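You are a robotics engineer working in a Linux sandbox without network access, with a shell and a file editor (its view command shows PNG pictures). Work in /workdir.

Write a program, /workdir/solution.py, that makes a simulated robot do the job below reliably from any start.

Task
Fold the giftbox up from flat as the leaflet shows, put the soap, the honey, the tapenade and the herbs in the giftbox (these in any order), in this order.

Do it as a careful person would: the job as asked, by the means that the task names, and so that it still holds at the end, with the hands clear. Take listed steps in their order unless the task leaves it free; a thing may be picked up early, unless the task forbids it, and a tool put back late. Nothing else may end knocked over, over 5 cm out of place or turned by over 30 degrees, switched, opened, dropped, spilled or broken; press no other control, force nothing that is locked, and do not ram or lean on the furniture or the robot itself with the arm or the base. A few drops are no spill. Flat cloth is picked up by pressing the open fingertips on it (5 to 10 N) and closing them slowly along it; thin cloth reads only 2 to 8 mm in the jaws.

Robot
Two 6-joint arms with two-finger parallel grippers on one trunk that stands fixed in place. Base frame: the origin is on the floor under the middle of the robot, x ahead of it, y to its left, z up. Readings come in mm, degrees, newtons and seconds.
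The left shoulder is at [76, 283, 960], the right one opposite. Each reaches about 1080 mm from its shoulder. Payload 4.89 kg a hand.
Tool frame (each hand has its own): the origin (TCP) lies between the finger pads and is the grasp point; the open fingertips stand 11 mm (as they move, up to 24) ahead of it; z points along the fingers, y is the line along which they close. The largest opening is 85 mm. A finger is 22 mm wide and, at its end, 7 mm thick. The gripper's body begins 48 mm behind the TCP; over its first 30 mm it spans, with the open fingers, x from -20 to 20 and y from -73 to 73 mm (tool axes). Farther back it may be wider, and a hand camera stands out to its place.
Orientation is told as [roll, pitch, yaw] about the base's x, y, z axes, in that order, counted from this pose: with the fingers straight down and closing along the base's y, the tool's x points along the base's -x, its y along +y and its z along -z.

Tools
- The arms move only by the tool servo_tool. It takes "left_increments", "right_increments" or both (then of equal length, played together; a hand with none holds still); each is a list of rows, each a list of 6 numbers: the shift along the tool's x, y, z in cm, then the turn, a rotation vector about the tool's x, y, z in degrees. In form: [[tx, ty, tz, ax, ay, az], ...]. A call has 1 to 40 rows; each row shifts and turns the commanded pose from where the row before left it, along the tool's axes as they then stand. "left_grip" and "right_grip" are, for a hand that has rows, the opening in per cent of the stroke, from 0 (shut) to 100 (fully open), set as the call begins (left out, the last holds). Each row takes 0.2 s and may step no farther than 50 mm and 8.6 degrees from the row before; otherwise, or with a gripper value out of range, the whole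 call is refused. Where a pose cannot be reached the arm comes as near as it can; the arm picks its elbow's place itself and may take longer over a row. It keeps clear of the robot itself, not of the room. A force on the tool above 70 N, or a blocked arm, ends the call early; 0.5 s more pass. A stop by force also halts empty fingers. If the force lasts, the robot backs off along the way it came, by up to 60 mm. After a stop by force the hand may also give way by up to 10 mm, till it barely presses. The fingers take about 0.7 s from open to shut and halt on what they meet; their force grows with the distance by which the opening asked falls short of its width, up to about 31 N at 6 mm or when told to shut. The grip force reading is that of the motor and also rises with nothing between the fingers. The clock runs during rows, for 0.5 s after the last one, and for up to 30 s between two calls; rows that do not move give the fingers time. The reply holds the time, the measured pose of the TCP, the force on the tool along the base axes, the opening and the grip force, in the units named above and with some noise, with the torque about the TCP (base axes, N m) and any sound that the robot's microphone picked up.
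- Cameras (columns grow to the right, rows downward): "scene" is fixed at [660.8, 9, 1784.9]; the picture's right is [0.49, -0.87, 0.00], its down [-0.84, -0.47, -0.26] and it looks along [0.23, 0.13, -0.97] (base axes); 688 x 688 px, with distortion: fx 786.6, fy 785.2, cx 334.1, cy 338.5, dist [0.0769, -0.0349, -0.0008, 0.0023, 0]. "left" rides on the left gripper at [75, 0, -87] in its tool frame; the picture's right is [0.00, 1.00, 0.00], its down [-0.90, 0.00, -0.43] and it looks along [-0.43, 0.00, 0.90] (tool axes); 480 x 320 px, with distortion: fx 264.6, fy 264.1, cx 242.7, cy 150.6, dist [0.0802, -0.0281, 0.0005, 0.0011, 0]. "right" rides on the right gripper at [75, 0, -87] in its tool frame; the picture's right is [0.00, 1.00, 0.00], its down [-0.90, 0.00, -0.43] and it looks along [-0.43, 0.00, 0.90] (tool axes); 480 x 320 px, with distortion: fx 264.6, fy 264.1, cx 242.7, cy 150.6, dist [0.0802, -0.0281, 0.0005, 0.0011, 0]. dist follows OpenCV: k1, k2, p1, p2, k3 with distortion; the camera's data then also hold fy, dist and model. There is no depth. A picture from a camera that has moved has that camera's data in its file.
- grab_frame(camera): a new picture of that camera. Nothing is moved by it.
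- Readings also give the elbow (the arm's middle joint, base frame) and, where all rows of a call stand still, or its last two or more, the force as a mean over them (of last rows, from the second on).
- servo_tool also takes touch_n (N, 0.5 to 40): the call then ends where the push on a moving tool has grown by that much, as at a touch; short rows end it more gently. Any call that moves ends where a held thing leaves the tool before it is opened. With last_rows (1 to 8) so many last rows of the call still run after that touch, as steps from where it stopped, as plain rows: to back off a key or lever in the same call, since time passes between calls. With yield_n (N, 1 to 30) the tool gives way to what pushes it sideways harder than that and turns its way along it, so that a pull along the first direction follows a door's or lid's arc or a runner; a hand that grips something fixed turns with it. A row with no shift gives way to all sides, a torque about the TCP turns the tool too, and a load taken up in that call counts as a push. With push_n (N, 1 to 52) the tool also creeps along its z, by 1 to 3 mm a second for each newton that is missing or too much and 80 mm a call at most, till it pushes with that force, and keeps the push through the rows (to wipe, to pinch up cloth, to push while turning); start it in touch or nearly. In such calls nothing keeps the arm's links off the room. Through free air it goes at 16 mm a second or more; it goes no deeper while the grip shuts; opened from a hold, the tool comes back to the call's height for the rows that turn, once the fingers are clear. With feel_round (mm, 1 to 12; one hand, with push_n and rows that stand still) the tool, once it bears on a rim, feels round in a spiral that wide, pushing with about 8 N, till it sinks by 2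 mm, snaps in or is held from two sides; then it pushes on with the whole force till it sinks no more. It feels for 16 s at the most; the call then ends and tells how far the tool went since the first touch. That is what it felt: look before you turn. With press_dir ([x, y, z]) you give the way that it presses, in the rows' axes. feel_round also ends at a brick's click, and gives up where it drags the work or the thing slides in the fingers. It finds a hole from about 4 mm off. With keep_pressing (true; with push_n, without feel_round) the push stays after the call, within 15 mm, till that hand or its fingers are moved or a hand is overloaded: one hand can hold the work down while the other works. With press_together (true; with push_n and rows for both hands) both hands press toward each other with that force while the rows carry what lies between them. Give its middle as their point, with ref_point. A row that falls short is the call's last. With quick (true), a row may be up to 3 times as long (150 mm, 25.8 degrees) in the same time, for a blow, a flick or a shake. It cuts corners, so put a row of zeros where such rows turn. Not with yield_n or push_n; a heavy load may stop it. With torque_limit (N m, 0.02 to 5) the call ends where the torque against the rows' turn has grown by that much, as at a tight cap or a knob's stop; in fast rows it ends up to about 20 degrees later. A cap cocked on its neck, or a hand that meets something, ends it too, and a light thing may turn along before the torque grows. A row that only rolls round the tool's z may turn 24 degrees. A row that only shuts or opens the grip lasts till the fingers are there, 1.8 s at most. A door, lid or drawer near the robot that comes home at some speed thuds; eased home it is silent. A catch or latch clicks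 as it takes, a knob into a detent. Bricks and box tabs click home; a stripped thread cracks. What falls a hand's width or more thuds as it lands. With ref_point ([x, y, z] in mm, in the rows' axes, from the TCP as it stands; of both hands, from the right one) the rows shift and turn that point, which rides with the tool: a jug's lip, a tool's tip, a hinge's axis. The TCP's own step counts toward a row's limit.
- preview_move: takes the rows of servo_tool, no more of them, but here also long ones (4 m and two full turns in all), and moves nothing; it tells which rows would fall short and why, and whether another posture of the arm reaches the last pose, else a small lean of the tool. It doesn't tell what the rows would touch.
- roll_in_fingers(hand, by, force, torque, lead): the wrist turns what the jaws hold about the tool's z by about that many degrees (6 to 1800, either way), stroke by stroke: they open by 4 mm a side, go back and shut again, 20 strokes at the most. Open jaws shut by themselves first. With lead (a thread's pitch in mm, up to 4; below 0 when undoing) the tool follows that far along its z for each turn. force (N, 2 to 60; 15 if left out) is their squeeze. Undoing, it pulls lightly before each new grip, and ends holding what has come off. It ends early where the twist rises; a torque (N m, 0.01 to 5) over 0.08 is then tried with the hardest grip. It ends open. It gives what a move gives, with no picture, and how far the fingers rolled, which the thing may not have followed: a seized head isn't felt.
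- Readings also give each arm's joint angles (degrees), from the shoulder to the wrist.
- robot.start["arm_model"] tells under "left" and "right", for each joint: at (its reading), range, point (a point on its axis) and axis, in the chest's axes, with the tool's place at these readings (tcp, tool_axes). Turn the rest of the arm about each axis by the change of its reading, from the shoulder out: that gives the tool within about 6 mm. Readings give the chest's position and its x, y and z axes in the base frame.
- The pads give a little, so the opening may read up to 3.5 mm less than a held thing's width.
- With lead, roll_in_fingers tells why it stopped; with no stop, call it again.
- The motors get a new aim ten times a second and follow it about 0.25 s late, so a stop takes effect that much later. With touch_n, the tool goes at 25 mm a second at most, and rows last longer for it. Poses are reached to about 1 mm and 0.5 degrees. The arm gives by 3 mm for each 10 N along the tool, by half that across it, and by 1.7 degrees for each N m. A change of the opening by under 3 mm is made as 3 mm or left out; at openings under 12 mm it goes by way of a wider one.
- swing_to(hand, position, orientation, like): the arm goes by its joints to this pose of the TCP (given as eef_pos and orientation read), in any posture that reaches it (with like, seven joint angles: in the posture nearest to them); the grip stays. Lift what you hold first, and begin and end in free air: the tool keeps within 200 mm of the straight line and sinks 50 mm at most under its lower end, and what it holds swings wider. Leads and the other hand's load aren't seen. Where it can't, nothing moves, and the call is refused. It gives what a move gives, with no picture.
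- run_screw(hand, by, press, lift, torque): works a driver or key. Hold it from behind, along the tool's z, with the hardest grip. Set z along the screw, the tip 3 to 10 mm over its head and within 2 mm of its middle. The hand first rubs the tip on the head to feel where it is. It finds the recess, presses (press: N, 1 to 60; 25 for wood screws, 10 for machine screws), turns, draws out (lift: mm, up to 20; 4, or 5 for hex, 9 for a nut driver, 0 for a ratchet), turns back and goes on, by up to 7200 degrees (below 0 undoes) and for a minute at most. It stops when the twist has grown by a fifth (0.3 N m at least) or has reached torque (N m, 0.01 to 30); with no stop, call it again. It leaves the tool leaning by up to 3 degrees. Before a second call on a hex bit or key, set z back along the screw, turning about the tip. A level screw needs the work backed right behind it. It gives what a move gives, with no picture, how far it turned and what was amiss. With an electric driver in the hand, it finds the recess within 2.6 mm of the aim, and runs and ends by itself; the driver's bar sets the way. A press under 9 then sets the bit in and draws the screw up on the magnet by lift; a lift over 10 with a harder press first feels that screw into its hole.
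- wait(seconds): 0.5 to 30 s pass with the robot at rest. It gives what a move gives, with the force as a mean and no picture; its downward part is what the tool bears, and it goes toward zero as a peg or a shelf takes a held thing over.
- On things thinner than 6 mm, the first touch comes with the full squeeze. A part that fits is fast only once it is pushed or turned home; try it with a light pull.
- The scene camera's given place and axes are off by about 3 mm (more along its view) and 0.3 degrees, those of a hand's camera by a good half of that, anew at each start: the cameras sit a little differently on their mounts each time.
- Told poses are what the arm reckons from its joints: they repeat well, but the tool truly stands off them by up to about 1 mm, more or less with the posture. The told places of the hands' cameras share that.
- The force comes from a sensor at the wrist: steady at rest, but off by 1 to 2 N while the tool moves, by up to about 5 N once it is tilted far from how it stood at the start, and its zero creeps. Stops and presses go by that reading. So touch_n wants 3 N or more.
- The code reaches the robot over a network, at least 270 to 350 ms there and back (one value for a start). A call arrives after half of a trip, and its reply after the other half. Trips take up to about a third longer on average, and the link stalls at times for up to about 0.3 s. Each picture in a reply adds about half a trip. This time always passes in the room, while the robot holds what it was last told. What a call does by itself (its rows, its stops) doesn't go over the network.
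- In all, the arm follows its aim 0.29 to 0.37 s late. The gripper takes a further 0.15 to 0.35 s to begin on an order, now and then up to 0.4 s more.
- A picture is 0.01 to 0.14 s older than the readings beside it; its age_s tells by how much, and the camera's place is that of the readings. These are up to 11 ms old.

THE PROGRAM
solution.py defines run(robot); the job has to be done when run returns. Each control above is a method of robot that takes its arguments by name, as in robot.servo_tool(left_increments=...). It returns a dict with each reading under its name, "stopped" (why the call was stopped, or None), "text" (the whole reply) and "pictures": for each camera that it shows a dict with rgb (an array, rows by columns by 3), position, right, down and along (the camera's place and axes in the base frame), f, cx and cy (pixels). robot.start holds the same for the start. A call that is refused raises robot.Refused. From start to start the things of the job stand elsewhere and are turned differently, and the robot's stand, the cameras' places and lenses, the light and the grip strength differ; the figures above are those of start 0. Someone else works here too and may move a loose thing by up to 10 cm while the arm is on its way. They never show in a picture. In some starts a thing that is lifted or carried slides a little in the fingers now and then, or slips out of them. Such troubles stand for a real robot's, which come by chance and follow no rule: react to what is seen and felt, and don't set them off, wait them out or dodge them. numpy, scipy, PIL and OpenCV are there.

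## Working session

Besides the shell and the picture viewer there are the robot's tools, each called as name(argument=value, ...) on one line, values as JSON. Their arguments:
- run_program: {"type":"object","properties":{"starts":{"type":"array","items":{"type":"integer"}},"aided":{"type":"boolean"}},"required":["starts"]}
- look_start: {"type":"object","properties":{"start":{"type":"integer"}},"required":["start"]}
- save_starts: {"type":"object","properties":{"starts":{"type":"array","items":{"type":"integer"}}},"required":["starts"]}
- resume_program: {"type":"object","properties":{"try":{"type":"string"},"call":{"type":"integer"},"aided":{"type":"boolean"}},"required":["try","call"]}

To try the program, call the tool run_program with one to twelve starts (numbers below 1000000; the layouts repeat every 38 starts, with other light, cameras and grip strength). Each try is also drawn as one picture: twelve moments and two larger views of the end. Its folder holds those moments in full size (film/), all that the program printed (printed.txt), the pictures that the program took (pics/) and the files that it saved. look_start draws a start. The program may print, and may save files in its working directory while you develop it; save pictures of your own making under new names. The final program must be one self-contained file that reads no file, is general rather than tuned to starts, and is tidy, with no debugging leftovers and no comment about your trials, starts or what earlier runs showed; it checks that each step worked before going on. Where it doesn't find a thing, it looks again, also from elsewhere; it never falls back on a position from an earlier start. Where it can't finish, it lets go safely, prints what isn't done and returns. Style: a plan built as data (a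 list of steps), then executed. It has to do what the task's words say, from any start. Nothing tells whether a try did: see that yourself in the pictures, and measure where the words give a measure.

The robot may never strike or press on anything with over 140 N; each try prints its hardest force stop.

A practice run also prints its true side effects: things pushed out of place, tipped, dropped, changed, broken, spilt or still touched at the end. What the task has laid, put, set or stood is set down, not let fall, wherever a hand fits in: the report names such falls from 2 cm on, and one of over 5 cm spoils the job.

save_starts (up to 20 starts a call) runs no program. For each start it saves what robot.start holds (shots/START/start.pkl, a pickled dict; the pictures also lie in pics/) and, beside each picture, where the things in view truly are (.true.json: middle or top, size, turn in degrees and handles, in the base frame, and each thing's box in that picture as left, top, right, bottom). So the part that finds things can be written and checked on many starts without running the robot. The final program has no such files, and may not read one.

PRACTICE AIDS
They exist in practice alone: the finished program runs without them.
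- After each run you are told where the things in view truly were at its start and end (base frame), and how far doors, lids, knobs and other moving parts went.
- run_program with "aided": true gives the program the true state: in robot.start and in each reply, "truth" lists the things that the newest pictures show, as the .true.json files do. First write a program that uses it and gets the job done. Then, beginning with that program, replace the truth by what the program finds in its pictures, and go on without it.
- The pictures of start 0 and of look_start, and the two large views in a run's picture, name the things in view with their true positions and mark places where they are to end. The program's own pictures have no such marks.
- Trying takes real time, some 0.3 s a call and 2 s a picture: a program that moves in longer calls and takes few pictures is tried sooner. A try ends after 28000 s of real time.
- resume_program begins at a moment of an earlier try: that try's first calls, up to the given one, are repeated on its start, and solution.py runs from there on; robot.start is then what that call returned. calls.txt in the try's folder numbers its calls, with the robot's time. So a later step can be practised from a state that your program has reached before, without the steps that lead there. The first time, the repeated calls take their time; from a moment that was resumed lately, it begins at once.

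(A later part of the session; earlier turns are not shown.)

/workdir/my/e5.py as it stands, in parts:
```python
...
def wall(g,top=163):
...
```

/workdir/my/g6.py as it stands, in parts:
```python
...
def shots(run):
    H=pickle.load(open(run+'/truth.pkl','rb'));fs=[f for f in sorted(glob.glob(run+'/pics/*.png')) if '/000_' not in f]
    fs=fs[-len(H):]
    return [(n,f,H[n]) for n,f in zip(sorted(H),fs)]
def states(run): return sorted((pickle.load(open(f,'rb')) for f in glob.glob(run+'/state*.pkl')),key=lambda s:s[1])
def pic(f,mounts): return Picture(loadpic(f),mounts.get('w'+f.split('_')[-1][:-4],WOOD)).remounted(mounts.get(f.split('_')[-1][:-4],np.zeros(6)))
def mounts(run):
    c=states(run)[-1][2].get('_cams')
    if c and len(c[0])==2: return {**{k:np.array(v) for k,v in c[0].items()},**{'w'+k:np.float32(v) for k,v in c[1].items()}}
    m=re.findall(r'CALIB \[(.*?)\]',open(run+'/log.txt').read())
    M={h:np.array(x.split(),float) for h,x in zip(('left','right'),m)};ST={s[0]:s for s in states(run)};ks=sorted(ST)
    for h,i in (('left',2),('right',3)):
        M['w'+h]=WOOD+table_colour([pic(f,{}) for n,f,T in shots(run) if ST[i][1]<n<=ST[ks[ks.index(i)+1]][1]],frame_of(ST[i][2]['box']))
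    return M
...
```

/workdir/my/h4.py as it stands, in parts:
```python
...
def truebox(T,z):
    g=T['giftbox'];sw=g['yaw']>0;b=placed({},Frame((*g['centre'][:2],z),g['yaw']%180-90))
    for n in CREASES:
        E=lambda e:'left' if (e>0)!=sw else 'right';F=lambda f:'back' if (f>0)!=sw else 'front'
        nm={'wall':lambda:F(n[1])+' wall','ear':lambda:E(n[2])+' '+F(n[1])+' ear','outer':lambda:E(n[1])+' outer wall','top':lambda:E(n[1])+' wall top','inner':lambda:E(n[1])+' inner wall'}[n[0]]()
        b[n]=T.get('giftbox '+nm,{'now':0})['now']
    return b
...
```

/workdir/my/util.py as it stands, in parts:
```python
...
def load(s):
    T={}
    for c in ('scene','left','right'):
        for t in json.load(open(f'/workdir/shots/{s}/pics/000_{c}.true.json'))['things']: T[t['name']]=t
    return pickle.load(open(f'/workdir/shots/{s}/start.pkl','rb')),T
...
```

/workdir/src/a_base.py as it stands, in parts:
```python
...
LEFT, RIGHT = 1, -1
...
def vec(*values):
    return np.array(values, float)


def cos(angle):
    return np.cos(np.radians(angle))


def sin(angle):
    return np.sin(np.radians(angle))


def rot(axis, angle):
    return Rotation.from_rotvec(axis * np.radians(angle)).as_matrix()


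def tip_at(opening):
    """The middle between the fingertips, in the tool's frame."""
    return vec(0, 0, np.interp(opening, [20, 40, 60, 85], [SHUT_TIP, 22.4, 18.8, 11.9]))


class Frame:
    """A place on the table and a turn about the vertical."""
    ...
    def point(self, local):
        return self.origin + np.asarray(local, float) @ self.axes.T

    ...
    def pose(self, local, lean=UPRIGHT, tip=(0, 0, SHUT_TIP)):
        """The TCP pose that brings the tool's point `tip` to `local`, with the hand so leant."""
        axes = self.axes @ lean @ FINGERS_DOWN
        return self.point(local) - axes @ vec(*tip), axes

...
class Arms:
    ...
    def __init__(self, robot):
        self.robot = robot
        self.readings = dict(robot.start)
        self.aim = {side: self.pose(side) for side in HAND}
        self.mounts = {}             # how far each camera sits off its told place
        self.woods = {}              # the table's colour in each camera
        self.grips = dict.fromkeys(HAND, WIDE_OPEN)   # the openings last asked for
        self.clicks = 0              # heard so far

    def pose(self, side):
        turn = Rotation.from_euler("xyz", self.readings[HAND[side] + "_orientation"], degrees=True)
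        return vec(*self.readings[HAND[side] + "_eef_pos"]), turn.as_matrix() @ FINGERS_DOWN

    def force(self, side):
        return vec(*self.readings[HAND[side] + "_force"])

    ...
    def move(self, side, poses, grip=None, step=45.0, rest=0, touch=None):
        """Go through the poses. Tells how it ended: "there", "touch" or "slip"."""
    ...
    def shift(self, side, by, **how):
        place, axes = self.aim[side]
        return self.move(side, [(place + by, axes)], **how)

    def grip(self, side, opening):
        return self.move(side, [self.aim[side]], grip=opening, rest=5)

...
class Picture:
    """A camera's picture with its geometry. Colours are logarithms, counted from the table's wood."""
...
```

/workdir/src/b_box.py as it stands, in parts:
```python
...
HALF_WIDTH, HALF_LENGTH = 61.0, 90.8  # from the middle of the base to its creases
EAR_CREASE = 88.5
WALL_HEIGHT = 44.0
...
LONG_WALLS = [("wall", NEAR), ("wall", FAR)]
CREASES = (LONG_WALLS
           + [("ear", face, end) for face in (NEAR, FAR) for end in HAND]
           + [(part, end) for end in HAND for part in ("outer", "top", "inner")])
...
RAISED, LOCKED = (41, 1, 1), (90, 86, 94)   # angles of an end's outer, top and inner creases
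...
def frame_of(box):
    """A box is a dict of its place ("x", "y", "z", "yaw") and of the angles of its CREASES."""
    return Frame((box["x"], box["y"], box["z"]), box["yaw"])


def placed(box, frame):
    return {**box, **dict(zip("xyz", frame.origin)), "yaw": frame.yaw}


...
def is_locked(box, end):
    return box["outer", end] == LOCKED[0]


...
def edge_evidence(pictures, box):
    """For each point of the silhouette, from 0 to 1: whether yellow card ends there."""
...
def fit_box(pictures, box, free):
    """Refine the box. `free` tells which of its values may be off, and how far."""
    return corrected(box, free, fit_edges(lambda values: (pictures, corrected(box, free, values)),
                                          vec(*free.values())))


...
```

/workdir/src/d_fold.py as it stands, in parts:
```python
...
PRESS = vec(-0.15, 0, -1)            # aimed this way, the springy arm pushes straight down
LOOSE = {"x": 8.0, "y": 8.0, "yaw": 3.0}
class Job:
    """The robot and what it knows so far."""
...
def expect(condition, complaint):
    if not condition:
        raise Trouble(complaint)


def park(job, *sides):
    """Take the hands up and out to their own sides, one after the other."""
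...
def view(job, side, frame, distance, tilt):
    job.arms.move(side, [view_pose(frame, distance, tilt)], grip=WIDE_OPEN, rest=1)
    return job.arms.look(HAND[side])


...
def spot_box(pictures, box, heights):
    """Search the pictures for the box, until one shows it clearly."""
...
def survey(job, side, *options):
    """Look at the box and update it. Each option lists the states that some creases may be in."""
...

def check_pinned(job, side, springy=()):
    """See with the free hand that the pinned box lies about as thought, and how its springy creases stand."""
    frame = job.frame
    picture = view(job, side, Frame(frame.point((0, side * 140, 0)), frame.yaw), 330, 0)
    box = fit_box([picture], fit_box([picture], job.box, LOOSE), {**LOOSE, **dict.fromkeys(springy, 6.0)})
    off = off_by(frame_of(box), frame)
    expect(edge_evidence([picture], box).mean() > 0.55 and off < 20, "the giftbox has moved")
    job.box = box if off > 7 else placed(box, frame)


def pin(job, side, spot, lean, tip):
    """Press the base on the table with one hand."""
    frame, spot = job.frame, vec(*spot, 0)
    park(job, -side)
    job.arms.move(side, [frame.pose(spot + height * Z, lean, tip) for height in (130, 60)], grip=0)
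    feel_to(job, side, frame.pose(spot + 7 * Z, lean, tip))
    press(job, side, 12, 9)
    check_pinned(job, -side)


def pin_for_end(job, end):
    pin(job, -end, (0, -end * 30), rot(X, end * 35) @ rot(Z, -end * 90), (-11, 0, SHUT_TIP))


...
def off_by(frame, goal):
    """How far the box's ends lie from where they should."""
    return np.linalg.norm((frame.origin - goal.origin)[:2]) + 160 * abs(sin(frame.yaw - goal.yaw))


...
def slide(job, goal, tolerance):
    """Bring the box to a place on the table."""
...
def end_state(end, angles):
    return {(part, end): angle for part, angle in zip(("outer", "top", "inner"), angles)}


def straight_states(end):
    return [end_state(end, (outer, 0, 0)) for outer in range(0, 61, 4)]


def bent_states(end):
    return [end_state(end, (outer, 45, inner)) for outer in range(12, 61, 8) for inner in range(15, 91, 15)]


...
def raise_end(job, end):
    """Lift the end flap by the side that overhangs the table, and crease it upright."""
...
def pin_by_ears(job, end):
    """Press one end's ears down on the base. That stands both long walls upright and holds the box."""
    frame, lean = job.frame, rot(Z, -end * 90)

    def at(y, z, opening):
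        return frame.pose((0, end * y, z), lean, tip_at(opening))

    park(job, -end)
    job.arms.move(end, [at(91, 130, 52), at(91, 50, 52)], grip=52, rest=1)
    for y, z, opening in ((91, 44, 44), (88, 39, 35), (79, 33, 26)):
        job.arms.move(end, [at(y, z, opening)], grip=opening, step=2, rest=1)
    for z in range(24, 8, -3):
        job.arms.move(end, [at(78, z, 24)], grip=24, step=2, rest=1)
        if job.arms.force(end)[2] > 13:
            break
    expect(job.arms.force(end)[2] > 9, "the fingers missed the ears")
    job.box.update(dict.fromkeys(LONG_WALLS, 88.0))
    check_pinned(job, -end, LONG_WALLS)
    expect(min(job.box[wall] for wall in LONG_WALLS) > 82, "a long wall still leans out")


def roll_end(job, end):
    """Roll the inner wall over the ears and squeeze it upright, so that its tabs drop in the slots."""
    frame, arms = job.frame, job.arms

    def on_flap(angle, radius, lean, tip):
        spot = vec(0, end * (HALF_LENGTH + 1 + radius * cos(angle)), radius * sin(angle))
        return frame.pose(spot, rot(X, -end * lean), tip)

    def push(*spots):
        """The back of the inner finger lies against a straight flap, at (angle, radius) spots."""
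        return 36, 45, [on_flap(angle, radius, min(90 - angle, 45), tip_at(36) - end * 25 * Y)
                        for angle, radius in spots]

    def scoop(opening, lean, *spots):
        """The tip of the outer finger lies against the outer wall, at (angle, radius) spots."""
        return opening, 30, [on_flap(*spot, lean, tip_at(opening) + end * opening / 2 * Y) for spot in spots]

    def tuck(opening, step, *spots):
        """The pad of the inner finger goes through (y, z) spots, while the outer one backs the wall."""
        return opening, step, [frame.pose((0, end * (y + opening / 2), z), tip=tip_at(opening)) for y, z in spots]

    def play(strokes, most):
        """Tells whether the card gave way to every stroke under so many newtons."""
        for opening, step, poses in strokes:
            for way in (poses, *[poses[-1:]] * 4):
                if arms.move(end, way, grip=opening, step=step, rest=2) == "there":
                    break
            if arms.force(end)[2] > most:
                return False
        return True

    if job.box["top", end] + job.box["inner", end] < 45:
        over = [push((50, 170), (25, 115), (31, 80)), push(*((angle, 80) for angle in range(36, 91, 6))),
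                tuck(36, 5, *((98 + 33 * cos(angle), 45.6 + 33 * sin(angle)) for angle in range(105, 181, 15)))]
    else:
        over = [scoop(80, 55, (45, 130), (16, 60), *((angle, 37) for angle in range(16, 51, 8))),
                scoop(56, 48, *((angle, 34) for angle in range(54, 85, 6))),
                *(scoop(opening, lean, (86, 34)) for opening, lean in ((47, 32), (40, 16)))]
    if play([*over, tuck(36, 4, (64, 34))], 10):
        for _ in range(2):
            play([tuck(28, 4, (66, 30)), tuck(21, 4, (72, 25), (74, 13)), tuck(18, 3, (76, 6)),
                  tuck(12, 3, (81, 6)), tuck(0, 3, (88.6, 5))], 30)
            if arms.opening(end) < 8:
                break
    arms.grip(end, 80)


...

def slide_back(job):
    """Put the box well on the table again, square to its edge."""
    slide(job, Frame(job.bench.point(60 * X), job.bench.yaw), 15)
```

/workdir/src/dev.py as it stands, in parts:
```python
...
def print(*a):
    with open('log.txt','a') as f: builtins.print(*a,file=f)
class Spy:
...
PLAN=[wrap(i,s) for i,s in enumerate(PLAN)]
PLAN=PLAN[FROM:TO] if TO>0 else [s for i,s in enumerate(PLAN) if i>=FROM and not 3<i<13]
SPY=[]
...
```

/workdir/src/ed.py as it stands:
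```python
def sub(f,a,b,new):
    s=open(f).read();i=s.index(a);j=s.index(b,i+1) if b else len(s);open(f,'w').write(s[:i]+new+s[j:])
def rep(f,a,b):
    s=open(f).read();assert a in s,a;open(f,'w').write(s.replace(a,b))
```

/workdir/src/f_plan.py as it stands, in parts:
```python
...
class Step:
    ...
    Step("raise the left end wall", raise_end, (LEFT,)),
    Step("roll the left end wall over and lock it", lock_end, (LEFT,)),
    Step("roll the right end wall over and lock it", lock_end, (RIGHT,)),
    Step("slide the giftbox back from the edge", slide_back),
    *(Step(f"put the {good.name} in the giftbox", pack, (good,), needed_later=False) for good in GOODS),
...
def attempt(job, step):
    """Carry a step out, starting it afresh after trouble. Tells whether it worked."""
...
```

```bash
cd /workdir/src; cat dev.py build.py ed.py; cd ../my; ls; cat g6.py h1.py h4.py s.py l.sh; ls ../runs | tail -20; ls ../shots | wc -l; nproc
```

```text
# ---- dev wrapper
import builtins,pickle,traceback
np.set_printoptions(precision=1,suppress=True,linewidth=200)
def print(*a):
    with open('log.txt','a') as f: builtins.print(*a,file=f)
class Spy:
    def __init__(s,r): s.r=r;s.start=r.start;s.Refused=r.Refused;s.n=N0;s.T={};s.H={};s.fresh=set();s.t=0;s.take(r.start)
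    def take(s,o):
        t=o.get('truth') or []
        if isinstance(t,dict): t=t.get('things',t)
        for x in t: s.T[x['name']]=x;s.fresh.add(x['name'])
        return o
    def grab_frame(s,**k): 
        s.n+=1;o=s.take(s.r.grab_frame(**k));s.H[s.n]=dict(s.T);pickle.dump(s.H,open('truth.pkl','wb'));return o
    def __getattr__(s,n):
        def f(**k): s.n+=1;return getattr(s.r,n)(**k)
        return f
    def servo_tool(s,**k):
        s.n+=1;o=s.r.servo_tool(**k);h='left' if 'left_increments' in k else 'right';g='left' if h=='right' else 'right';s.t=o['t']
        extra=[l for l in o['text'].splitlines() if not l.startswith(('t:','left_','right_','chest','left joints','right joints','stopped in row','stops so far'))]
        st=(o['stopped'] or '');st='touch' if "row's line" in st else st.replace('; the commanded pose is now the measured one','')
        print(' .%d'%s.n,h[0],vec(*o[h+'_eef_pos']),'F',vec(*o[h+'_force']),'w',o[h+'_grip_width'],'oF',o[g+'_force'][2],st,*(['%s=%.0f'%(short(x['name']),x['now']) for x in sorted(o.get('truth') or [],key=lambda x:x['name']) if x.get('now',0)>45 and 'ear' not in x['name']] if ROLL else []))
        if extra: print('  TEXT',s.n,extra)
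        return s.take(o)
def short(n): return ''.join(w[0] for w in n.split()[1:]).upper()
def report(job,tag,box=None):
    b=box or job.box;s=job.arms.robot;out=[tag,frame_of(b).origin,'%.1f'%b['yaw'],' '.join('%s%+d=%.0f'%(n[0][0],n[1],b[n]) for n in CREASES if b[n] and n[0] in('wall','outer'))]
    if 'giftbox' in s.T:
        g=s.T['giftbox'];out+=['ERR',frame_of(b).origin-g['centre']+Z,'%.1f'%(b['yaw']-(g['yaw']%180-90))]
        if not box: out+=[' '.join('%s=%.0f'%(short(n),t['now']) for n,t in sorted(s.T.items()) if abs(t.get('now',0))>3 and n in s.fresh)]
    s.fresh=set();print(*out)
_ev=edge_evidence;LAST={'e':np.zeros(1),'b':None}
def edge_evidence(p,b): LAST.update(e=_ev(p,b),b=b);return LAST['e']
_survey=survey
def survey(job,side,*a):
    try: _survey(job,side,*a)
    finally: report(job,'  SURVEY%s q%.2f'%(HAND[side][0],LAST['e'].mean()))
_pin=check_pinned
def check_pinned(job,*a):
    try: _pin(job,*a)
    finally: report(job,'  PIN q%.2f'%LAST['e'].mean(),LAST['b'])
ROLL=[]
_roll=roll_end
def roll_end(*a):
    ROLL.append(1)
    try: return _roll(*a)
    finally: ROLL.clear()
def wrap(i,st):
    def act(job,*a):
        s=job.arms.robot;print('STEP',i,st.name,'call',s.n,'t',s.t)
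        d={k:((v.origin.tolist(),float(v.yaw)) if isinstance(v,Frame) else v) for k,v in vars(job).items() if k!='arms'}
        d['_cams']=[{k:v.tolist() for k,v in m.items()} for m in (job.arms.mounts,job.arms.woods)];d['hold']=None
        pickle.dump((i,s.n,d),open('state%d.pkl'%s.n,'wb'))
        try:
            st.action(job,*a)
            if 'calib' in st.name: report(job,'  CALIB %s'%np.array2string(job.arms.mounts[HAND[a[0]]],precision=2))
            if i==0: print('  BENCH',job.bench.origin,job.bench.yaw)
        except Exception as e: print('  TROUBLE',repr(e) if isinstance(e,Trouble) else traceback.format_exc());raise
    return Step(st.name,act,st.arguments)
_fit_good=fit_good
def fit_good(p,g,n):
    l=_fit_good(p,g,n);t=SPY[0].T.get(g.name)
    print('  FIT%d'%len(p),g.name,frame_of(l).origin,'yaw %.0f tip %d m %.2f'%(l['yaw'],l['tip'],l['match']),*(['ERR',frame_of(l).origin-(*t['centre'][:2],t['foot_top_z'][0]),t['yaw']%180-90,t['tilt']] if t else []))
    return l
_si=shows_inside
def shows_inside(p,g,b):
    print('  INSIDE',*('%.2f'%_si(p,x,b) for x in GOODS))
    return _si(p,g,b)
_wb=watch_box
def watch_box(job,side):
    try: return _wb(job,side)
    finally: report(job,'  WATCH q%.2f'%LAST['e'].mean(),LAST['b'])
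PLAN=[wrap(i,s) for i,s in enumerate(PLAN)]
PLAN=PLAN[FROM:TO] if TO>0 else [s for i,s in enumerate(PLAN) if i>=FROM and not 3<i<13]
SPY=[]
_Job=Job
def Job(robot):
    j=_Job(robot)
    for k,v in (pickle.loads(STATE)[2] if STATE else {}).items(): setattr(j,k,Frame(*v) if isinstance(v,tuple) else v)
    if hasattr(j,'_cams'): j.arms.mounts={k:np.array(v) for k,v in j._cams[0].items()};j.arms.woods={k:np.float32(v) for k,v in j._cams[1].items()}
    return j
if 'run' in globals(): _run=run
else:
    def _run(robot):
        j=Job(robot)
        try:
            for s in PLAN: s.action(j,*s.arguments)
        except Exception: pass
def run(robot): SPY.append(Spy(robot));_run(SPY[0])
import sys,glob,pickle,os
# build.py final | dev [try call [to]]   (EXP=file appends an experiment)
src=''.join(open(f).read() for f in sorted(glob.glob('/workdir/src/?_*.py')))
if sys.argv[1]=='dev':
    st,fr,n=None,0,0;to=int(sys.argv[4]) if len(sys.argv)>4 else 99
    if len(sys.argv)>3 and sys.argv[2]!='-':
        st=open('/workdir/runs/%s/state%s.pkl'%(sys.argv[2],sys.argv[3]),'rb').read();fr,n,_=pickle.loads(st)
    src+='\nFROM,TO,N0,STATE=%d,%d,%d,%r\n'%(fr,to,n,st)+open('/workdir/src/dev.py').read()
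    if os.environ.get('EXP'): src+=open(os.environ['EXP']).read()
open('/workdir/solution.py','w').write(src)
compile(src,'solution.py','exec')
open('/workdir/my/sol.py','w').write(''.join(open(f).read() for f in sorted(glob.glob('/workdir/src/?_*.py'))))
def sub(f,a,b,new):
    s=open(f).read();i=s.index(a);j=s.index(b,i+1) if b else len(s);open(f,'w').write(s[:i]+new+s[j:])
def rep(f,a,b):
    s=open(f).read();assert a in s,a;open(f,'w').write(s.replace(a,b))
all.jpg
arm.py
avg.npy
avg.png
e1.py
e2.py
e3.py
e4.py
e5.py
e6.py
e7.py
g1.py
g2.py
g3.py
g4.py
g5.py
g6.py
g7.py
g8.py
g9.py
h1.py
h2.py
h3.py
h4.py
h5.py
l.sh
last.sh
leaf.png
lib.py
log.sh
m1.py
m2.py
mont.py
mont0.jpg
mont1.jpg
mont2.jpg
mont3.jpg
s.py
sol.py
t.py
util.py
v.jpg
vis0.py
x1.py
x2.py
from util import *
import glob,re,sys
from sol import *
np.set_printoptions(precision=1,suppress=True,linewidth=200)
def shots(run):
    H=pickle.load(open(run+'/truth.pkl','rb'));fs=[f for f in sorted(glob.glob(run+'/pics/*.png')) if '/000_' not in f]
    fs=fs[-len(H):]
    return [(n,f,H[n]) for n,f in zip(sorted(H),fs)]
def states(run): return sorted((pickle.load(open(f,'rb')) for f in glob.glob(run+'/state*.pkl')),key=lambda s:s[1])
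def pic(f,mounts): return Picture(loadpic(f),mounts.get('w'+f.split('_')[-1][:-4],WOOD)).remounted(mounts.get(f.split('_')[-1][:-4],np.zeros(6)))
def mounts(run):
    c=states(run)[-1][2].get('_cams')
    if c and len(c[0])==2: return {**{k:np.array(v) for k,v in c[0].items()},**{'w'+k:np.float32(v) for k,v in c[1].items()}}
    m=re.findall(r'CALIB \[(.*?)\]',open(run+'/log.txt').read())
    M={h:np.array(x.split(),float) for h,x in zip(('left','right'),m)};ST={s[0]:s for s in states(run)};ks=sorted(ST)
    for h,i in (('left',2),('right',3)):
        M['w'+h]=WOOD+table_colour([pic(f,{}) for n,f,T in shots(run) if ST[i][1]<n<=ST[ks[ks.index(i)+1]][1]],frame_of(ST[i][2]['box']))
    return M
def surveys(run):
    L=open(run+'/log.txt').read().splitlines();S={n:(f,T) for n,f,T in shots(run)};step=0
    for i,l in enumerate(L):
        if l.startswith('STEP'): step=int(l.split()[1])
        if 'SURVEY' in l:
            n=int([x for x in L[:i] if x.startswith(' .')][-1].split()[0][1:])
            yield step,[S[n-1][0],S[n+1][0]],S[n+1][1],l
if __name__=='__main__':
  ims=[]
  for run in sorted(glob.glob('/workdir/runs/028*')):
    M=mounts(run);box=states(run)[-1][2]['box']
    for step,fs,T,l in surveys(run):
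        if step<13: continue
        ps=[pic(f,M) for f in fs];g=T['giftbox'];true=Frame((*g['centre'][:2],box['z']),g['yaw']%180-90)
        b={**placed(box,true),('wall',NEAR):88,('wall',FAR):88};b['x']+=2
        b=fit_box(ps,b,LOOSE);print(step,(frame_of(b).origin-true.origin)[:2],'%.1f %.2f'%(b['yaw']-true.yaw,edge_evidence(ps,b).mean()),end=' | ')
        if step==13+(4 if '20' in run else 0):
            for p in ps:
                im=cv2.cvtColor(np.uint8(np.clip(p.yellow*170,0,255)),cv2.COLOR_GRAY2BGR);c=p.project(true.origin).astype(int);x0,y0=max(c[0]-120,0),max(c[1]-80,0)
                im=cv2.resize(im[y0:y0+160,x0:x0+240],None,fx=2,fy=2)
                for q in silhouette(p,placed(b,true))[1]: cv2.circle(im,tuple(((q-(x0,y0))*2+.5).round().astype(int).tolist()),1,(0,0,255),-1)
                ims.append(im)
    print()
  cv2.imwrite('v.jpg',np.vstack([np.hstack(ims[0::2]),np.hstack(ims[1::2])]))
from h4 import *
for run in sorted(glob.glob('/workdir/runs/030*')+glob.glob('/workdir/runs/038*')):
    M=mounts(run);S={n:(f,T) for n,f,T in shots(run)}
    st=[s for s in states(run) if s[0]==11][0]
    n=min(k for k in S if k>st[1]);f,T=S[n];p=pic(f,M);box=st[2]['box'];g=T['giftbox']
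    ps=[pic(S[k][0],M) for k in sorted(k for k in S if k<=st[1])[-2:]]
    box=fit_box(ps,box,{**LOOSE,**{n:3. for n in LONG_WALLS+[('outer',1),('outer',-1)]}})
    b={**box,('wall',1):88,('wall',-1):88}
    b=fit_box([p],b,LOOSE)
    b=fit_box([p],b,{**LOOSE,('wall',1):6.,('wall',-1):6.})
    out=['q%.2f'%edge_evidence([p],b).mean(),(frame_of(b).origin-g['centre'])[:2],'%.1f'%(b['yaw']-(g['yaw']%180-90)),'near %.0f far %.0f off %.1f'%(b['wall',-1],b['wall',1],off_by(frame_of(b),frame_of(box)))]
    print(run[-11:],n,'moved',(np.array(g['centre'])-frame_of(box).origin)[:2],'%.1f'%(g['yaw']%180-90-box['yaw']),*out)
from g6 import *
def truebox(T,z):
    g=T['giftbox'];sw=g['yaw']>0;b=placed({},Frame((*g['centre'][:2],z),g['yaw']%180-90))
    for n in CREASES:
        E=lambda e:'left' if (e>0)!=sw else 'right';F=lambda f:'back' if (f>0)!=sw else 'front'
        nm={'wall':lambda:F(n[1])+' wall','ear':lambda:E(n[2])+' '+F(n[1])+' ear','outer':lambda:E(n[1])+' outer wall','top':lambda:E(n[1])+' wall top','inner':lambda:E(n[1])+' inner wall'}[n[0]]()
        b[n]=T.get('giftbox '+nm,{'now':0})['now']
    return b
if __name__=='__main__':
  run='/workdir/runs/'+sys.argv[1];M=mounts(run);S={n:(f,T) for n,f,T in shots(run)};ims=[]
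  for n in map(int,sys.argv[2:]):
    f,T=S[n];p=pic(f,M);im=cv2.imread(f);y=cv2.cvtColor(np.uint8(np.clip(p.yellow*170+40,0,255)),cv2.COLOR_GRAY2BGR)
    for q in silhouette(p,truebox(T,765))[1]: cv2.circle(y,tuple(q.round().astype(int).tolist()),0,(0,0,255),-1)
    ims.append(np.hstack([im,y])[:230])
  cv2.imwrite('v.jpg',np.vstack(ims))
# summary of the last N runs
import sys,glob,re,numpy as np
for d in sorted(glob.glob('/workdir/runs/*'))[-int(sys.argv[1]):]:
    L=open(d+'/log.txt').read().splitlines();step=None;q=[];err=[];m=[];ins=[];pin=[];w=[];ev=[];lock=[];F=0
    for i,l in enumerate(L):
        if l.startswith('STEP'): step=l.split()[1]
        if l.startswith(' .'):
            call=l.split()[0];f=np.linalg.norm(np.array(re.search(r'F \[(.*?)\]',l)[1].split(),float))
            if f>F: F,at=f,step
        if 'SURVEY' in l:
            q.append(float(re.search(r'q(\S+)',l)[1]));e=re.search(r'ERR \[(.*?)\]',l)
            if e and int(step)>3: err.append((np.abs(np.array(e[1].split(),float)).max(),step))
        if ' PIN' in l: pin.append(float(re.search(r'q(\S+)',l)[1]))
        if 'WATCH' in l: w.append(float(re.search(r'q(\S+)',l)[1]))
        if 'FIT2' in l: m.append(re.search(r' m 0(\S+)| m (1)',l)[1] or '1');m[-1]+='L'*('tip 90' in l)
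        if 'INSIDE' in l: ins.append(l.split()[int(step)-13])
        if 'TROUBLE' in l or 'TEXT' in l: ev.append('   step %s call %s %s'%(step,call,l.strip()[:150]))
    print(d[14:],'surv',len(q),'q',min(q or [0]),'err %.1f@%s'%max(err or [(0,0)]),'pin',min(pin or [0]),'watch',min(w or [0]),'fit',*m,'in',*ins,'F %.0f@%s'%(F,at),L[-1][:60])
    for e in ev: print(e)
# l.sh N [regex]: condensed logs of the last N runs
for d in $(ls -d /workdir/runs/* | tail -${1:-1}); do echo "== $(basename $d)"; grep -v '^ \.' $d/log.txt | grep -E "${2:-.}" | sed 's/  */ /g;s/\[ /[/g;s/ \]/]/g;s/^\(STEP [0-9]*\) .* call/\1 call/'; done
030_start22
030_start24
030_start33
030_start4
030_start5
030_start8
030_start9
031_start16
032_start16
033_start24
034_start24
035_start24
036_start24
037_start24
038_start10
038_start12
038_start14
038_start15
038_start5
038_start8
40
2
```

```bash
cd /workdir/src && python3 build.py final && cd ../my && cat util.py && cat > h6.py <<'E'
from h4 import *
for run in sorted(glob.glob('/workdir/runs/030*')+glob.glob('/workdir/runs/038*')):
    M=mounts(run);S={n:(f,T) for n,f,T in shots(run)}
    st=[s for s in states(run) if s[0]==11][0]
    n=min(k for k in S if k>st[1]);f,T=S[n];p=pic(f,M);box=st[2]['box'];g=T['giftbox']
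    ps=[pic(S[k][0],M) for k in sorted(k for k in S if k<=st[1])[-2:]]
    box=fit_box(ps,box,{**LOOSE,**{n:3. for n in LONG_WALLS+[('outer',1),('outer',-1)]}})
    b={**box,('wall',1):88,('wall',-1):88}
    b=fit_box([p],b,LOOSE)
    b2=fit_box([p],b,{**LOOSE,('wall',1):6.,('wall',-1):6.})
    b3=fit_box([p],{**box,('wall',1):88,('wall',-1):88},{'x':2.,'y':2.,'yaw':1.,('wall',1):6.,('wall',-1):6.})
    t=truebox(T,765)
    out=['q%.2f'%edge_evidence([p],b).mean(),(frame_of(b).origin-g['centre'])[:2],'%.1f'%(b['yaw']-(g['yaw']%180-90)),'off %.1f near %.0f %.0f (%.0f) far %.0f %.0f (%.0f)'%(off_by(frame_of(b),frame_of(box)),b2['wall',-1],b3['wall',-1],t['wall',-1],b2['wall',1],b3['wall',1],t['wall',1])]
    print(run[-11:],n,'moved',(np.array(g['centre'])-frame_of(box).origin)[:2],'%.1f'%(g['yaw']%180-90-box['yaw']),*out)
E
python3 h6.py
```

```text
import cv2,numpy as np,json,pickle
def load(s):
    T={}
    for c in ('scene','left','right'):
        for t in json.load(open(f'/workdir/shots/{s}/pics/000_{c}.true.json'))['things']: T[t['name']]=t
    return pickle.load(open(f'/workdir/shots/{s}/start.pkl','rb')),T
def project(p,P):
    d=np.asarray(P,float)-np.asarray(p['position'])
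    z=d@np.asarray(p['along']);x=d@np.asarray(p['right'])/z;y=d@np.asarray(p['down'])/z
    k1,k2,p1,p2,k3=p['dist'];r=x*x+y*y;g=1+k1*r+k2*r*r+k3*r**3
    return np.stack([p['cx']+p['f']*(x*g+2*p1*x*y+p2*(r+2*x*x)),p['cy']+p['fy']*(y*g+p1*(r+2*y*y)+2*p2*x*y)],-1)
def rect(p,c,yaw,hu,hv,res,z):
    u,v=np.meshgrid(np.arange(-hu,hu+1e-6,res),np.arange(hv,-hv-1e-6,-res))
    a=np.radians(yaw)
    P=np.stack([c[0]+u*np.cos(a)-v*np.sin(a),c[1]+u*np.sin(a)+v*np.cos(a),u*0+z],-1)
    q=project(p,P).astype(np.float32)
    return cv2.remap(np.ascontiguousarray(p['rgb']),q[...,0],q[...,1],cv2.INTER_CUBIC)
def loadpic(path):
    p=json.load(open(path.replace('.png','.json')));p['rgb']=cv2.imread(path)[...,::-1].copy()
    for k in ('position','right','down','along','dist'): p[k]=np.array(p[k],float)
    return p
030_start16 169 moved [0.8 0.9] 0.2 q0.98 [-0.9  1.8] 0.1 off 3.6 near 87 88 (0) far 91 91 (0)
030_start22 166 moved [0.1 0.3] -0.5 q0.95 [0.7 2.6] 0.9 off 4.0 near 88 88 (0) far 94 94 (0)
030_start24 175 moved [-3.  -0.8] -2.1 q0.84 [0.6 1.4] 0.5 off 7.0 near 88 86 (0) far 78 78 (0)
030_start33 180 moved [-4.2 -4.6] 3.3 q0.85 [2.  2.8] 1.2 off 15.4 near 90 90 (0) far 95 95 (0)
/030_start4 184 moved [-0.3  0.6] -0.1 q0.86 [2.6 0.8] 2.0 off 7.9 near 83 83 (0) far 98 98 (0)
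/030_start5 156 moved [1.3 1. ] 0.0 q0.96 [-0.  1.] 0.4 off 3.4 near 88 86 (0) far 94 94 (0)
/030_start8 165 moved [ 0.1 -0.2] -0.5 q0.96 [0.6 2.3] 0.5 off 2.4 near 88 87 (0) far 92 93 (0)
/030_start9 184 moved [-0.2 -0.4] -0.3 q0.97 [0.2 2. ] 0.2 off 1.6 near 87 88 (0) far 92 92 (0)
038_start10 170 moved [-0.3  0.1] 0.1 q0.85 [2.4 0.2] 1.6 off 6.9 near 86 86 (92) far 98 98 (92)
038_start12 166 moved [-0.1 -2.1] -0.2 q0.76 [4.7 3.8] 2.2 off 10.2 near 85 88 (92) far 99 99 (92)
038_start14 155 moved [ 0.3 -1.7] 0.3 q0.97 [0.1 4.4] 0.0 off 3.5 near 88 86 (92) far 93 93 (92)
038_start15 156 moved [ 0.1 -0.7] -0.3 q0.97 [0.5 1.5] 0.1 off 1.5 near 89 88 (92) far 93 93 (92)
/038_start5 156 moved [0.4 0.7] -0.2 q0.97 [0.1 0.9] 0.6 off 2.8 near 88 88 (92) far 94 94 (92)
/038_start8 166 moved [ 0.6 -0.1] -0.5 q0.96 [0.3 2.7] 0.5 off 2.8 near 88 88 (92) far 92 92 (92)
```

```bash
cd /workdir/my && ls ../shots | tr '\n' ' '; ls ../shots/3 ../shots/3/pics; python3 -c "
import json,glob
f=glob.glob('/workdir/shots/3/pics/*scene.true.json')[0];print(open(f).read()[:1500])"
```

```text
0 1 10 11 12 13 14 15 16 17 18 19 2 20 21 22 23 24 25 26 27 28 29 3 30 31 32 33 34 35 36 37 38 39 4 5 6 7 8 9 ../shots/3:
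pics
start.pkl

../shots/3/pics:
000_left.json
000_left.png
000_left.true.json
000_right.json
000_right.png
000_right.true.json
000_scene.json
000_scene.png
000_scene.true.json
{"time_s": 0.0, "things": [{"name": "giftbox", "centre": [812.0, 113.0, 766.0], "size": [181.0, 122.0, 2.0], "yaw": -90.0, "tilt": 0, "foot_top_z": [765.0, 767.0], "box": [229, 400, 410, 575]}, {"name": "soap", "centre": [995.0, 256.0, 786.0], "size": [65.0, 40.0, 26.0], "yaw": -75.0, "tilt": 0, "foot_top_z": [773.0, 799.0], "box": [308, 280, 364, 330]}, {"name": "giftbox inside", "top": [816.0, 113.0, 767.0], "size": [142.0, 96.0], "yaw": -90.0}, {"name": "honey", "centre": [996.0, 366.0, 796.0], "size": [44.0, 44.0, 46.0], "yaw": -90.0, "tilt": 0, "foot_top_z": [773.0, 819.0], "box": [258, 228, 293, 273]}, {"name": "tapenade", "centre": [986.0, -92.0, 796.0], "size": [44.0, 44.0, 46.0], "yaw": -91.0, "tilt": 0, "foot_top_z": [773.0, 819.0], "box": [529, 464, 577, 512]}, {"name": "herbs", "centre": [988.0, 18.0, 798.0], "size": [39.0, 39.0, 50.0], "yaw": -91.0, "tilt": 0, "foot_top_z": [773.0, 823.0], "box": [460, 401, 498, 447]}, {"name": "giftbox right front ear", "centre": [730.0, -2.0, 766.0], "handles": [[734.0, -24.0, 766.0]], "moves": "turns", "axis": [-1.0, 0.0, 0.0], "pivot": [729.0, 25.0, 766.0], "now": 0.0, "shut_open": [90.0, 0.0], "box": [312, 575, 371, 628]}, {"name": "giftbox right inner wall", "centre": [812.0, -49.0, 766.0], "handles": [[812.0, -62.0, 766.0]], "moves": "turns", "axis": [-1.0, 0.0, 0.0], "pivot": [812.0, -27.0, 766.0], "now": 0.0, "shut_open": [90.0, 0.0], "box": [373, 528, 468, 631]}, {"name": "giftbox right wall top", "centre": [812.0, -25.
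```

```bash
cd /workdir/my && sed -i 's/p.yellow\*170+40/p.card*170+40/' h4.py && python3 h4.py 038_start12 166 && cp v.jpg v1.jpg && python3 h4.py 038_start10 170 && python3 -c "
import cv2,numpy as np
a=np.vstack([cv2.imread('v1.jpg'),cv2.imread('v.jpg')]);cv2.imwrite('v.jpg',cv2.resize(a,None,fx=1.5,fy=1.5))"
```

```text
(no output)
```

View /workdir/my/v.jpg

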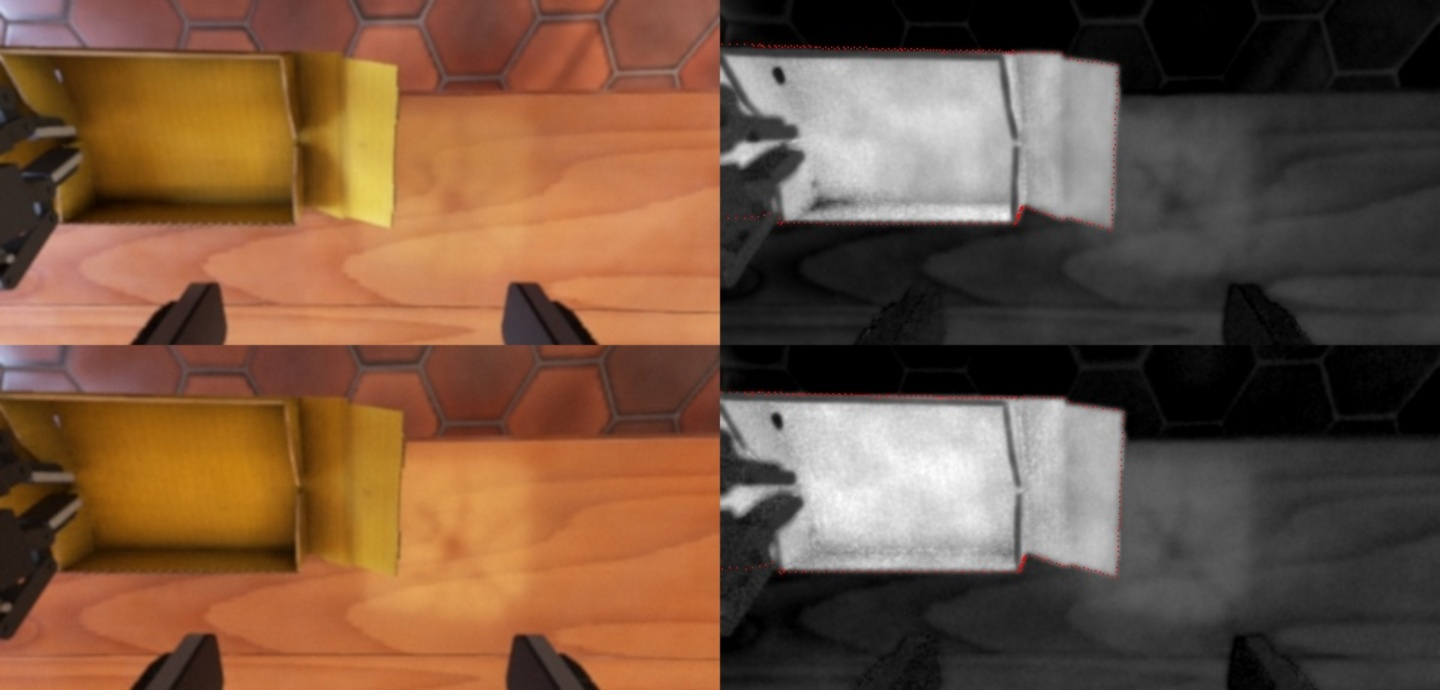

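```bash
cd /workdir/my && sed -i "s/('wall',1):88,('wall',-1):88/('wall',1):92,('wall',-1):92/g" h6.py && python3 h6.py
```

```text
030_start16 169 moved [0.8 0.9] 0.2 q0.98 [-0.5  2. ] 0.1 off 3.9 near 91 89 (0) far 91 91 (0)
030_start22 166 moved [0.1 0.3] -0.5 q0.97 [0.5 2.6] 0.8 off 3.7 near 92 92 (0) far 94 94 (0)
030_start24 175 moved [-3.  -0.8] -2.1 q0.81 [0.6 1.5] 0.4 off 7.1 near 92 91 (0) far 78 78 (0)
030_start33 180 moved [-4.2 -4.6] 3.3 q0.97 [1.9 2.3] 1.2 off 15.9 near 91 93 (0) far 95 94 (0)
/030_start4 184 moved [-0.3  0.6] -0.1 q0.97 [-0.7  2.8] 0.2 off 3.9 near 84 84 (0) far 98 98 (0)
/030_start5 156 moved [1.3 1. ] 0.0 q0.96 [-0.2  1.1] 0.3 off 3.2 near 88 88 (0) far 94 94 (0)
/030_start8 165 moved [ 0.1 -0.2] -0.5 q0.97 [0.7 2.4] 0.5 off 2.4 near 89 88 (0) far 93 93 (0)
/030_start9 184 moved [-0.2 -0.4] -0.3 q0.97 [0.4 2.2] 0.2 off 2.0 near 88 88 (0) far 92 92 (0)
038_start10 170 moved [-0.3  0.1] 0.1 q0.91 [ 2.5 -0.1] 1.8 off 7.4 near 85 88 (92) far 98 98 (92)
038_start12 166 moved [-0.1 -2.1] -0.2 q0.83 [5.1 3.7] 2.3 off 10.9 near 88 85 (92) far 101 100 (92)
038_start14 155 moved [ 0.3 -1.7] 0.3 q0.97 [0.1 4.3] -0.1 off 3.2 near 91 92 (92) far 93 93 (92)
038_start15 156 moved [ 0.1 -0.7] -0.3 q0.97 [0.4 1.6] -0.0 off 1.9 near 91 91 (92) far 93 93 (92)
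/038_start5 156 moved [0.4 0.7] -0.2 q0.97 [-0.1  1.1] 0.5 off 2.7 near 91 91 (92) far 94 94 (92)
/038_start8 166 moved [ 0.6 -0.1] -0.5 q0.97 [0.4 2.8] 0.5 off 2.9 near 89 91 (92) far 92 92 (92)
```

```bash
cd /workdir/my && cat > h7.py <<'E'
from g6 import *
import time
for s in range(40):
    st,T=load(s);t0=time.time()
    first=Picture(st['pictures']['scene'])
    flat = placed(dict.fromkeys(CREASES, 0.0), Frame((780, 0, 760), 0))
    g=T['giftbox']
    try:
        b=spot_box([first],flat,np.arange(720,801,40))
        print(s,'q%.2f'%edge_evidence([first],b).mean(),frame_of(b).origin-g['centre'],'%.1f'%((b['yaw']-(g['yaw']%180-90)+90)%180-90),'%.1fs'%(time.time()-t0),end=' | ' if s%2==0 else '\n')
    except Trouble: print(s,'NOT FOUND',end=' | ' if s%2==0 else '\n')
E
python3 h7.py
```

```text
0 q1.00 [-0.9  1.5  4. ] -0.2 0.5s | 1 q1.00 [1.5 4.4 4. ] 0.1 0.4s
2 q1.00 [-1.2  3.4 -6. ] -0.3 0.5s | 3 q1.00 [ 0.7 -0.7 -6. ] -0.2 0.5s
4 q1.00 [1.  0.4 4. ] 0.3 0.5s | 5 q1.00 [ 5.7  0.8 -6. ] -0.4 0.4s
6 q1.00 [ 1.8  3.3 -6. ] -0.3 0.5s | 7 q1.00 [4.4 0.1 4. ] 0.1 0.4s
8 q1.00 [-0.1  0.3 -6. ] -0.1 0.4s | 9 q1.00 [ 1.  4. -6.] 0.2 0.4s
10 q1.00 [6.2 1.9 4. ] 0.5 0.4s | 11 q1.00 [ 1.5 -1.3  4. ] 0.3 0.5s
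12 q1.00 [ 2.   4.2 -6. ] -0.0 0.4s | 13 q1.00 [ 4.  -3.1  4. ] -0.1 0.4s
14 q1.00 [4.  2.2 4. ] 0.3 0.3s | 15 q1.00 [ 2.  -3.1 -6. ] -0.0 0.3s
16 q1.00 [ 2.9 -0.4 -6. ] -0.0 0.4s | 17 q1.00 [ 7.1 -1.8 -6. ] 0.3 0.4s
18 q1.00 [ 1.1 -1.4 -6. ] -0.7 0.4s | 19 q1.00 [ 2.3 -4.5 -6. ] -0.3 0.4s
20 q1.00 [ 2.9  3.6 -6. ] 0.3 0.4s | 21 q1.00 [-0.9  0.8  4. ] -0.3 0.4s
22 q1.00 [-2.1  3.5 -6. ] -0.3 0.3s | 23 q1.00 [-3.7 -6.3 -6. ] 0.1 0.3s
24 q1.00 [ 0.5  2.2 -6. ] -0.5 0.4s | 25 q1.00 [-0.2 -2.7 -6. ] -0.4 0.3s
26 q1.00 [-1.2 -3.2 -6. ] -0.3 0.3s | 27 q1.00 [ 1.4 -1.9 -6. ] 0.4 0.4s
28 q1.00 [ 2.1 -1.6 -6. ] -0.5 0.5s | 29 q0.93 [ 2.1 -0.1 -6. ] -0.1 0.4s
30 q1.00 [ 0.8 -1.6 -6. ] 0.1 0.4s | 31 q1.00 [-2.7  4.1 -6. ] 0.5 0.4s
32 q1.00 [ 1.9  4.  -6. ] -0.4 0.3s | 33 q1.00 [ 3.4 -3.7 -6. ] 0.4 0.3s
34 q1.00 [ 4.8 -6.4 -6. ] 0.2 0.3s | 35 q1.00 [ 2.3  1.1 -6. ] -0.1 0.4s
36 q1.00 [ 2.1 -6.  -6. ] 0.1 0.4s | 37 q1.00 [3.7 3.8 4. ] -0.6 0.3s
38 q1.00 [ 2.4 -5.6 -6. ] -0.1 0.3s | 39 q1.00 [ 1.5 -0.6 -6. ] -0.2 0.3s
```

```bash
cd /workdir/src && cat > /tmp/e.py <<'E'
from ed import *
f='d_fold.py'
sub(f,'def check_pinned','def pin(job','''def check_pinned(job, side, springy=()):
    """See with the free hand that the pinned box lies about as thought, and how its springy creases stand."""
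    frame = job.frame
    picture = view(job, side, Frame(frame.point((0, side * 140, 0)), frame.yaw), 330, -13)
    box = fit_box([picture], fit_box([picture], job.box, LOOSE), {**LOOSE, **dict.fromkeys(springy, 6.0)})
    off = off_by(frame_of(box), frame)
    expect(edge_evidence([picture], box).mean() > 0.55 and off < 22, "the giftbox has moved")
    job.box = box if off > 9 else placed(box, frame)


''')
rep(f,'''    return [end_state(end, (outer, 45, inner)) for outer in range(12, 61, 8) for inner in range(15, 91, 15)]''',
'''    return [end_state(end, (outer, min(bend, 45), max(bend - 45, 0)))
            for outer in range(12, 61, 6) for bend in range(15, 136, 15)]''')
rep(f,'''    job.box.update(dict.fromkeys(LONG_WALLS, 88.0))
    check_pinned(job, -end, LONG_WALLS)
    expect(min(job.box[wall] for wall in LONG_WALLS) > 82,''','''    job.box.update(dict.fromkeys(LONG_WALLS, 90.0))
    check_pinned(job, -end, LONG_WALLS)
    expect(min(job.box[wall] for wall in LONG_WALLS) > 82,''')
sub(f,'def roll_end','def slide_back','''def roll_end(job, end):
    """Roll the inner wall over the ears and squeeze it upright, so that its tabs drop in the slots."""
    frame, arms, bend = job.frame, job.arms, job.box["top", end] + job.box["inner", end]

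    def polar(angle, radius):
        return radius * vec(0, end * cos(angle), sin(angle))

    def from_crease(spot, lean, tip):
        return frame.pose(end * (HALF_LENGTH + 1) * Y + spot, rot(X, -end * lean), tip)

    def push(*spots):
        """The back of the inner finger lies so far up the inner wall, with the outer wall at that angle."""
        return 40, 45, [from_crease(polar(angle, WALL_HEIGHT) + polar(angle + bend, far),
                                    np.clip(90 - angle - bend, 0, 45), tip_at(40) - end * 27 * Y)
                        for angle, far in spots]

    def scoop(opening, lean, *spots):
        """The tip of the outer finger lies against the outer wall, at (angle, radius) spots."""
        return opening, 30, [from_crease(polar(*spot), lean, tip_at(opening) + end * opening / 2 * Y)
                             for spot in spots]

    def tuck(opening, step, *spots):
        """The pad of the inner finger goes through (y, z) spots, while the outer one backs the wall."""
        return opening, step, [frame.pose((0, end * (y + opening / 2), z), tip=tip_at(opening)) for y, z in spots]

    def play(strokes, most):
        """Tells whether the card gave way to every stroke under so many newtons."""
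        for opening, step, poses in strokes:
            for way in (poses, *[poses[-1:]] * 4):
                if arms.move(end, way, grip=opening, step=step, rest=2) == "there":
                    break
            if arms.force(end)[2] > most:
                return False
        return True

    if bend < 70:
        over = [push((50 - bend / 2, 126), (25 - bend / 3, 71), (31, 36)),
                push(*((angle, 36) for angle in range(36, 91, 6))),
                tuck(40, 5, *((98 + 33 * cos(angle), 45.6 + 33 * sin(angle))
                              for angle in np.arange(105 + bend, 181, 15)))]
    else:
        over = [scoop(80, 55, (45, 130), (16, 60), *((angle, 37) for angle in range(16, 51, 8))),
                scoop(56, 48, *((angle, 34) for angle in range(54, 85, 6))),
                *(scoop(opening, lean, (86, 34)) for opening, lean in ((47, 32), (40, 16)))]
    if play([*over, tuck(40, 4, (64, 36))], 10):
        for _ in range(2):
            play([tuck(29, 4, (65, 31)), tuck(21, 4, (72, 25), (74, 13)), tuck(18, 3, (76, 6)),
                  tuck(12, 3, (81, 6)), tuck(0, 3, (88.6, 5))], 30)
            if arms.opening(end) < 8:
                break
    arms.grip(end, 80)


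def close_end(job, end):
    """Roll one end wall in, and see that it stays so."""
    slide(job, job.bench, 28)
    if job.box["outer", end] < 32:
        raise_end(job, end)
    if is_locked(job.box, -end):
        pin_for_end(job, end)
    else:
        pin_by_ears(job, -end)
    job.arms.clicks = 0
    roll_end(job, end)
    job.box.update({**end_state(end, LOCKED), **dict.fromkeys(LONG_WALLS, 88.0)})
    park(job, end)
    job.arms.shift(-end, 130 * Z)
    survey(job, -end, straight_states(end) + bent_states(end))
    expect(is_locked(job.box, end), "the end wall sprang open again")


def press_tabs(job, end):
    """Press down on the rolled end wall, a little harder each time, until both of its tabs have clicked."""
    frame, arms, side = job.frame, job.arms, -end
    for across_box in (0, 25, -20):
        if arms.clicks >= 2:
            break
        top = vec(across_box, end * EAR_CREASE, WALL_HEIGHT)
        park(job, end)
        arms.move(side, [frame.pose(top + height * Z) for height in (70, 12)], grip=0)
        expect(arms.shift(side, -20 * Z, step=2, touch=4) == "touch", "the finger missed the end wall")
        for _ in range(8):
            if arms.clicks < 2 and arms.force(side)[2] < 40:
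                arms.shift(side, 3 * PRESS, rest=2)
        arms.move(side, [frame.pose(top + 70 * Z)])
    expect(arms.clicks >= 2, "the tabs did not click home")


''')
rep('a_base.py','# heard so far','# heard since last reset')
rep('f_plan.py','''    Step("roll the left end wall over and lock it", lock_end, (LEFT,)),
    Step("roll the right end wall over and lock it", lock_end, (RIGHT,)),
''','''    Step("roll the left end wall over its ears", close_end, (LEFT,)),
    Step("press the left tabs home", press_tabs, (LEFT,), needed_later=False),
    Step("roll the right end wall over its ears", close_end, (RIGHT,)),
    Step("press the right tabs home", press_tabs, (RIGHT,), needed_later=False),
''')
rep('dev.py','not 3<i<13','not 3<i<15')
rep('../my/s.py','int(step)-13','int(step)-15')
E
PYTHONPATH=. python3 /tmp/e.py && cat > ../my/x3.py <<'E'

def run(robot):
    SPY.append(Spy(robot));job=Job(SPY[0])
    park(job,LEFT)
    survey(job, RIGHT, straight_states(LEFT) + bent_states(LEFT))
    print({k:v for k,v in job.box.items() if k[-1]==LEFT})
    for st in PLAN: 
        if not attempt(job,st): break
E
EXP=/workdir/my/x3.py python3 build.py dev 038_start12 182 15; ls ../runs/038_start12/state*; grep -n "STEP 11" ../runs/038_start12/log.txt
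```

```text
../runs/038_start12/state0.pkl
../runs/038_start12/state106.pkl
../runs/038_start12/state125.pkl
../runs/038_start12/state141.pkl
../runs/038_start12/state158.pkl
../runs/038_start12/state182.pkl
../runs/038_start12/state217.pkl
../runs/038_start12/state252.pkl
../runs/038_start12/state29.pkl
../runs/038_start12/state37.pkl
../runs/038_start12/state46.pkl
../runs/038_start12/state62.pkl
../runs/038_start12/state72.pkl
../runs/038_start12/state88.pkl
../runs/038_start12/state9.pkl
153:STEP 11 roll the left end wall over and lock it call 158 t 351.4
178:STEP 11 roll the left end wall over and lock it call 182 t 406.5
214:STEP 11 roll the left end wall over and lock it call 217 t 486.1
250:STEP 11 roll the left end wall over and lock it call 252 t 562.7
```

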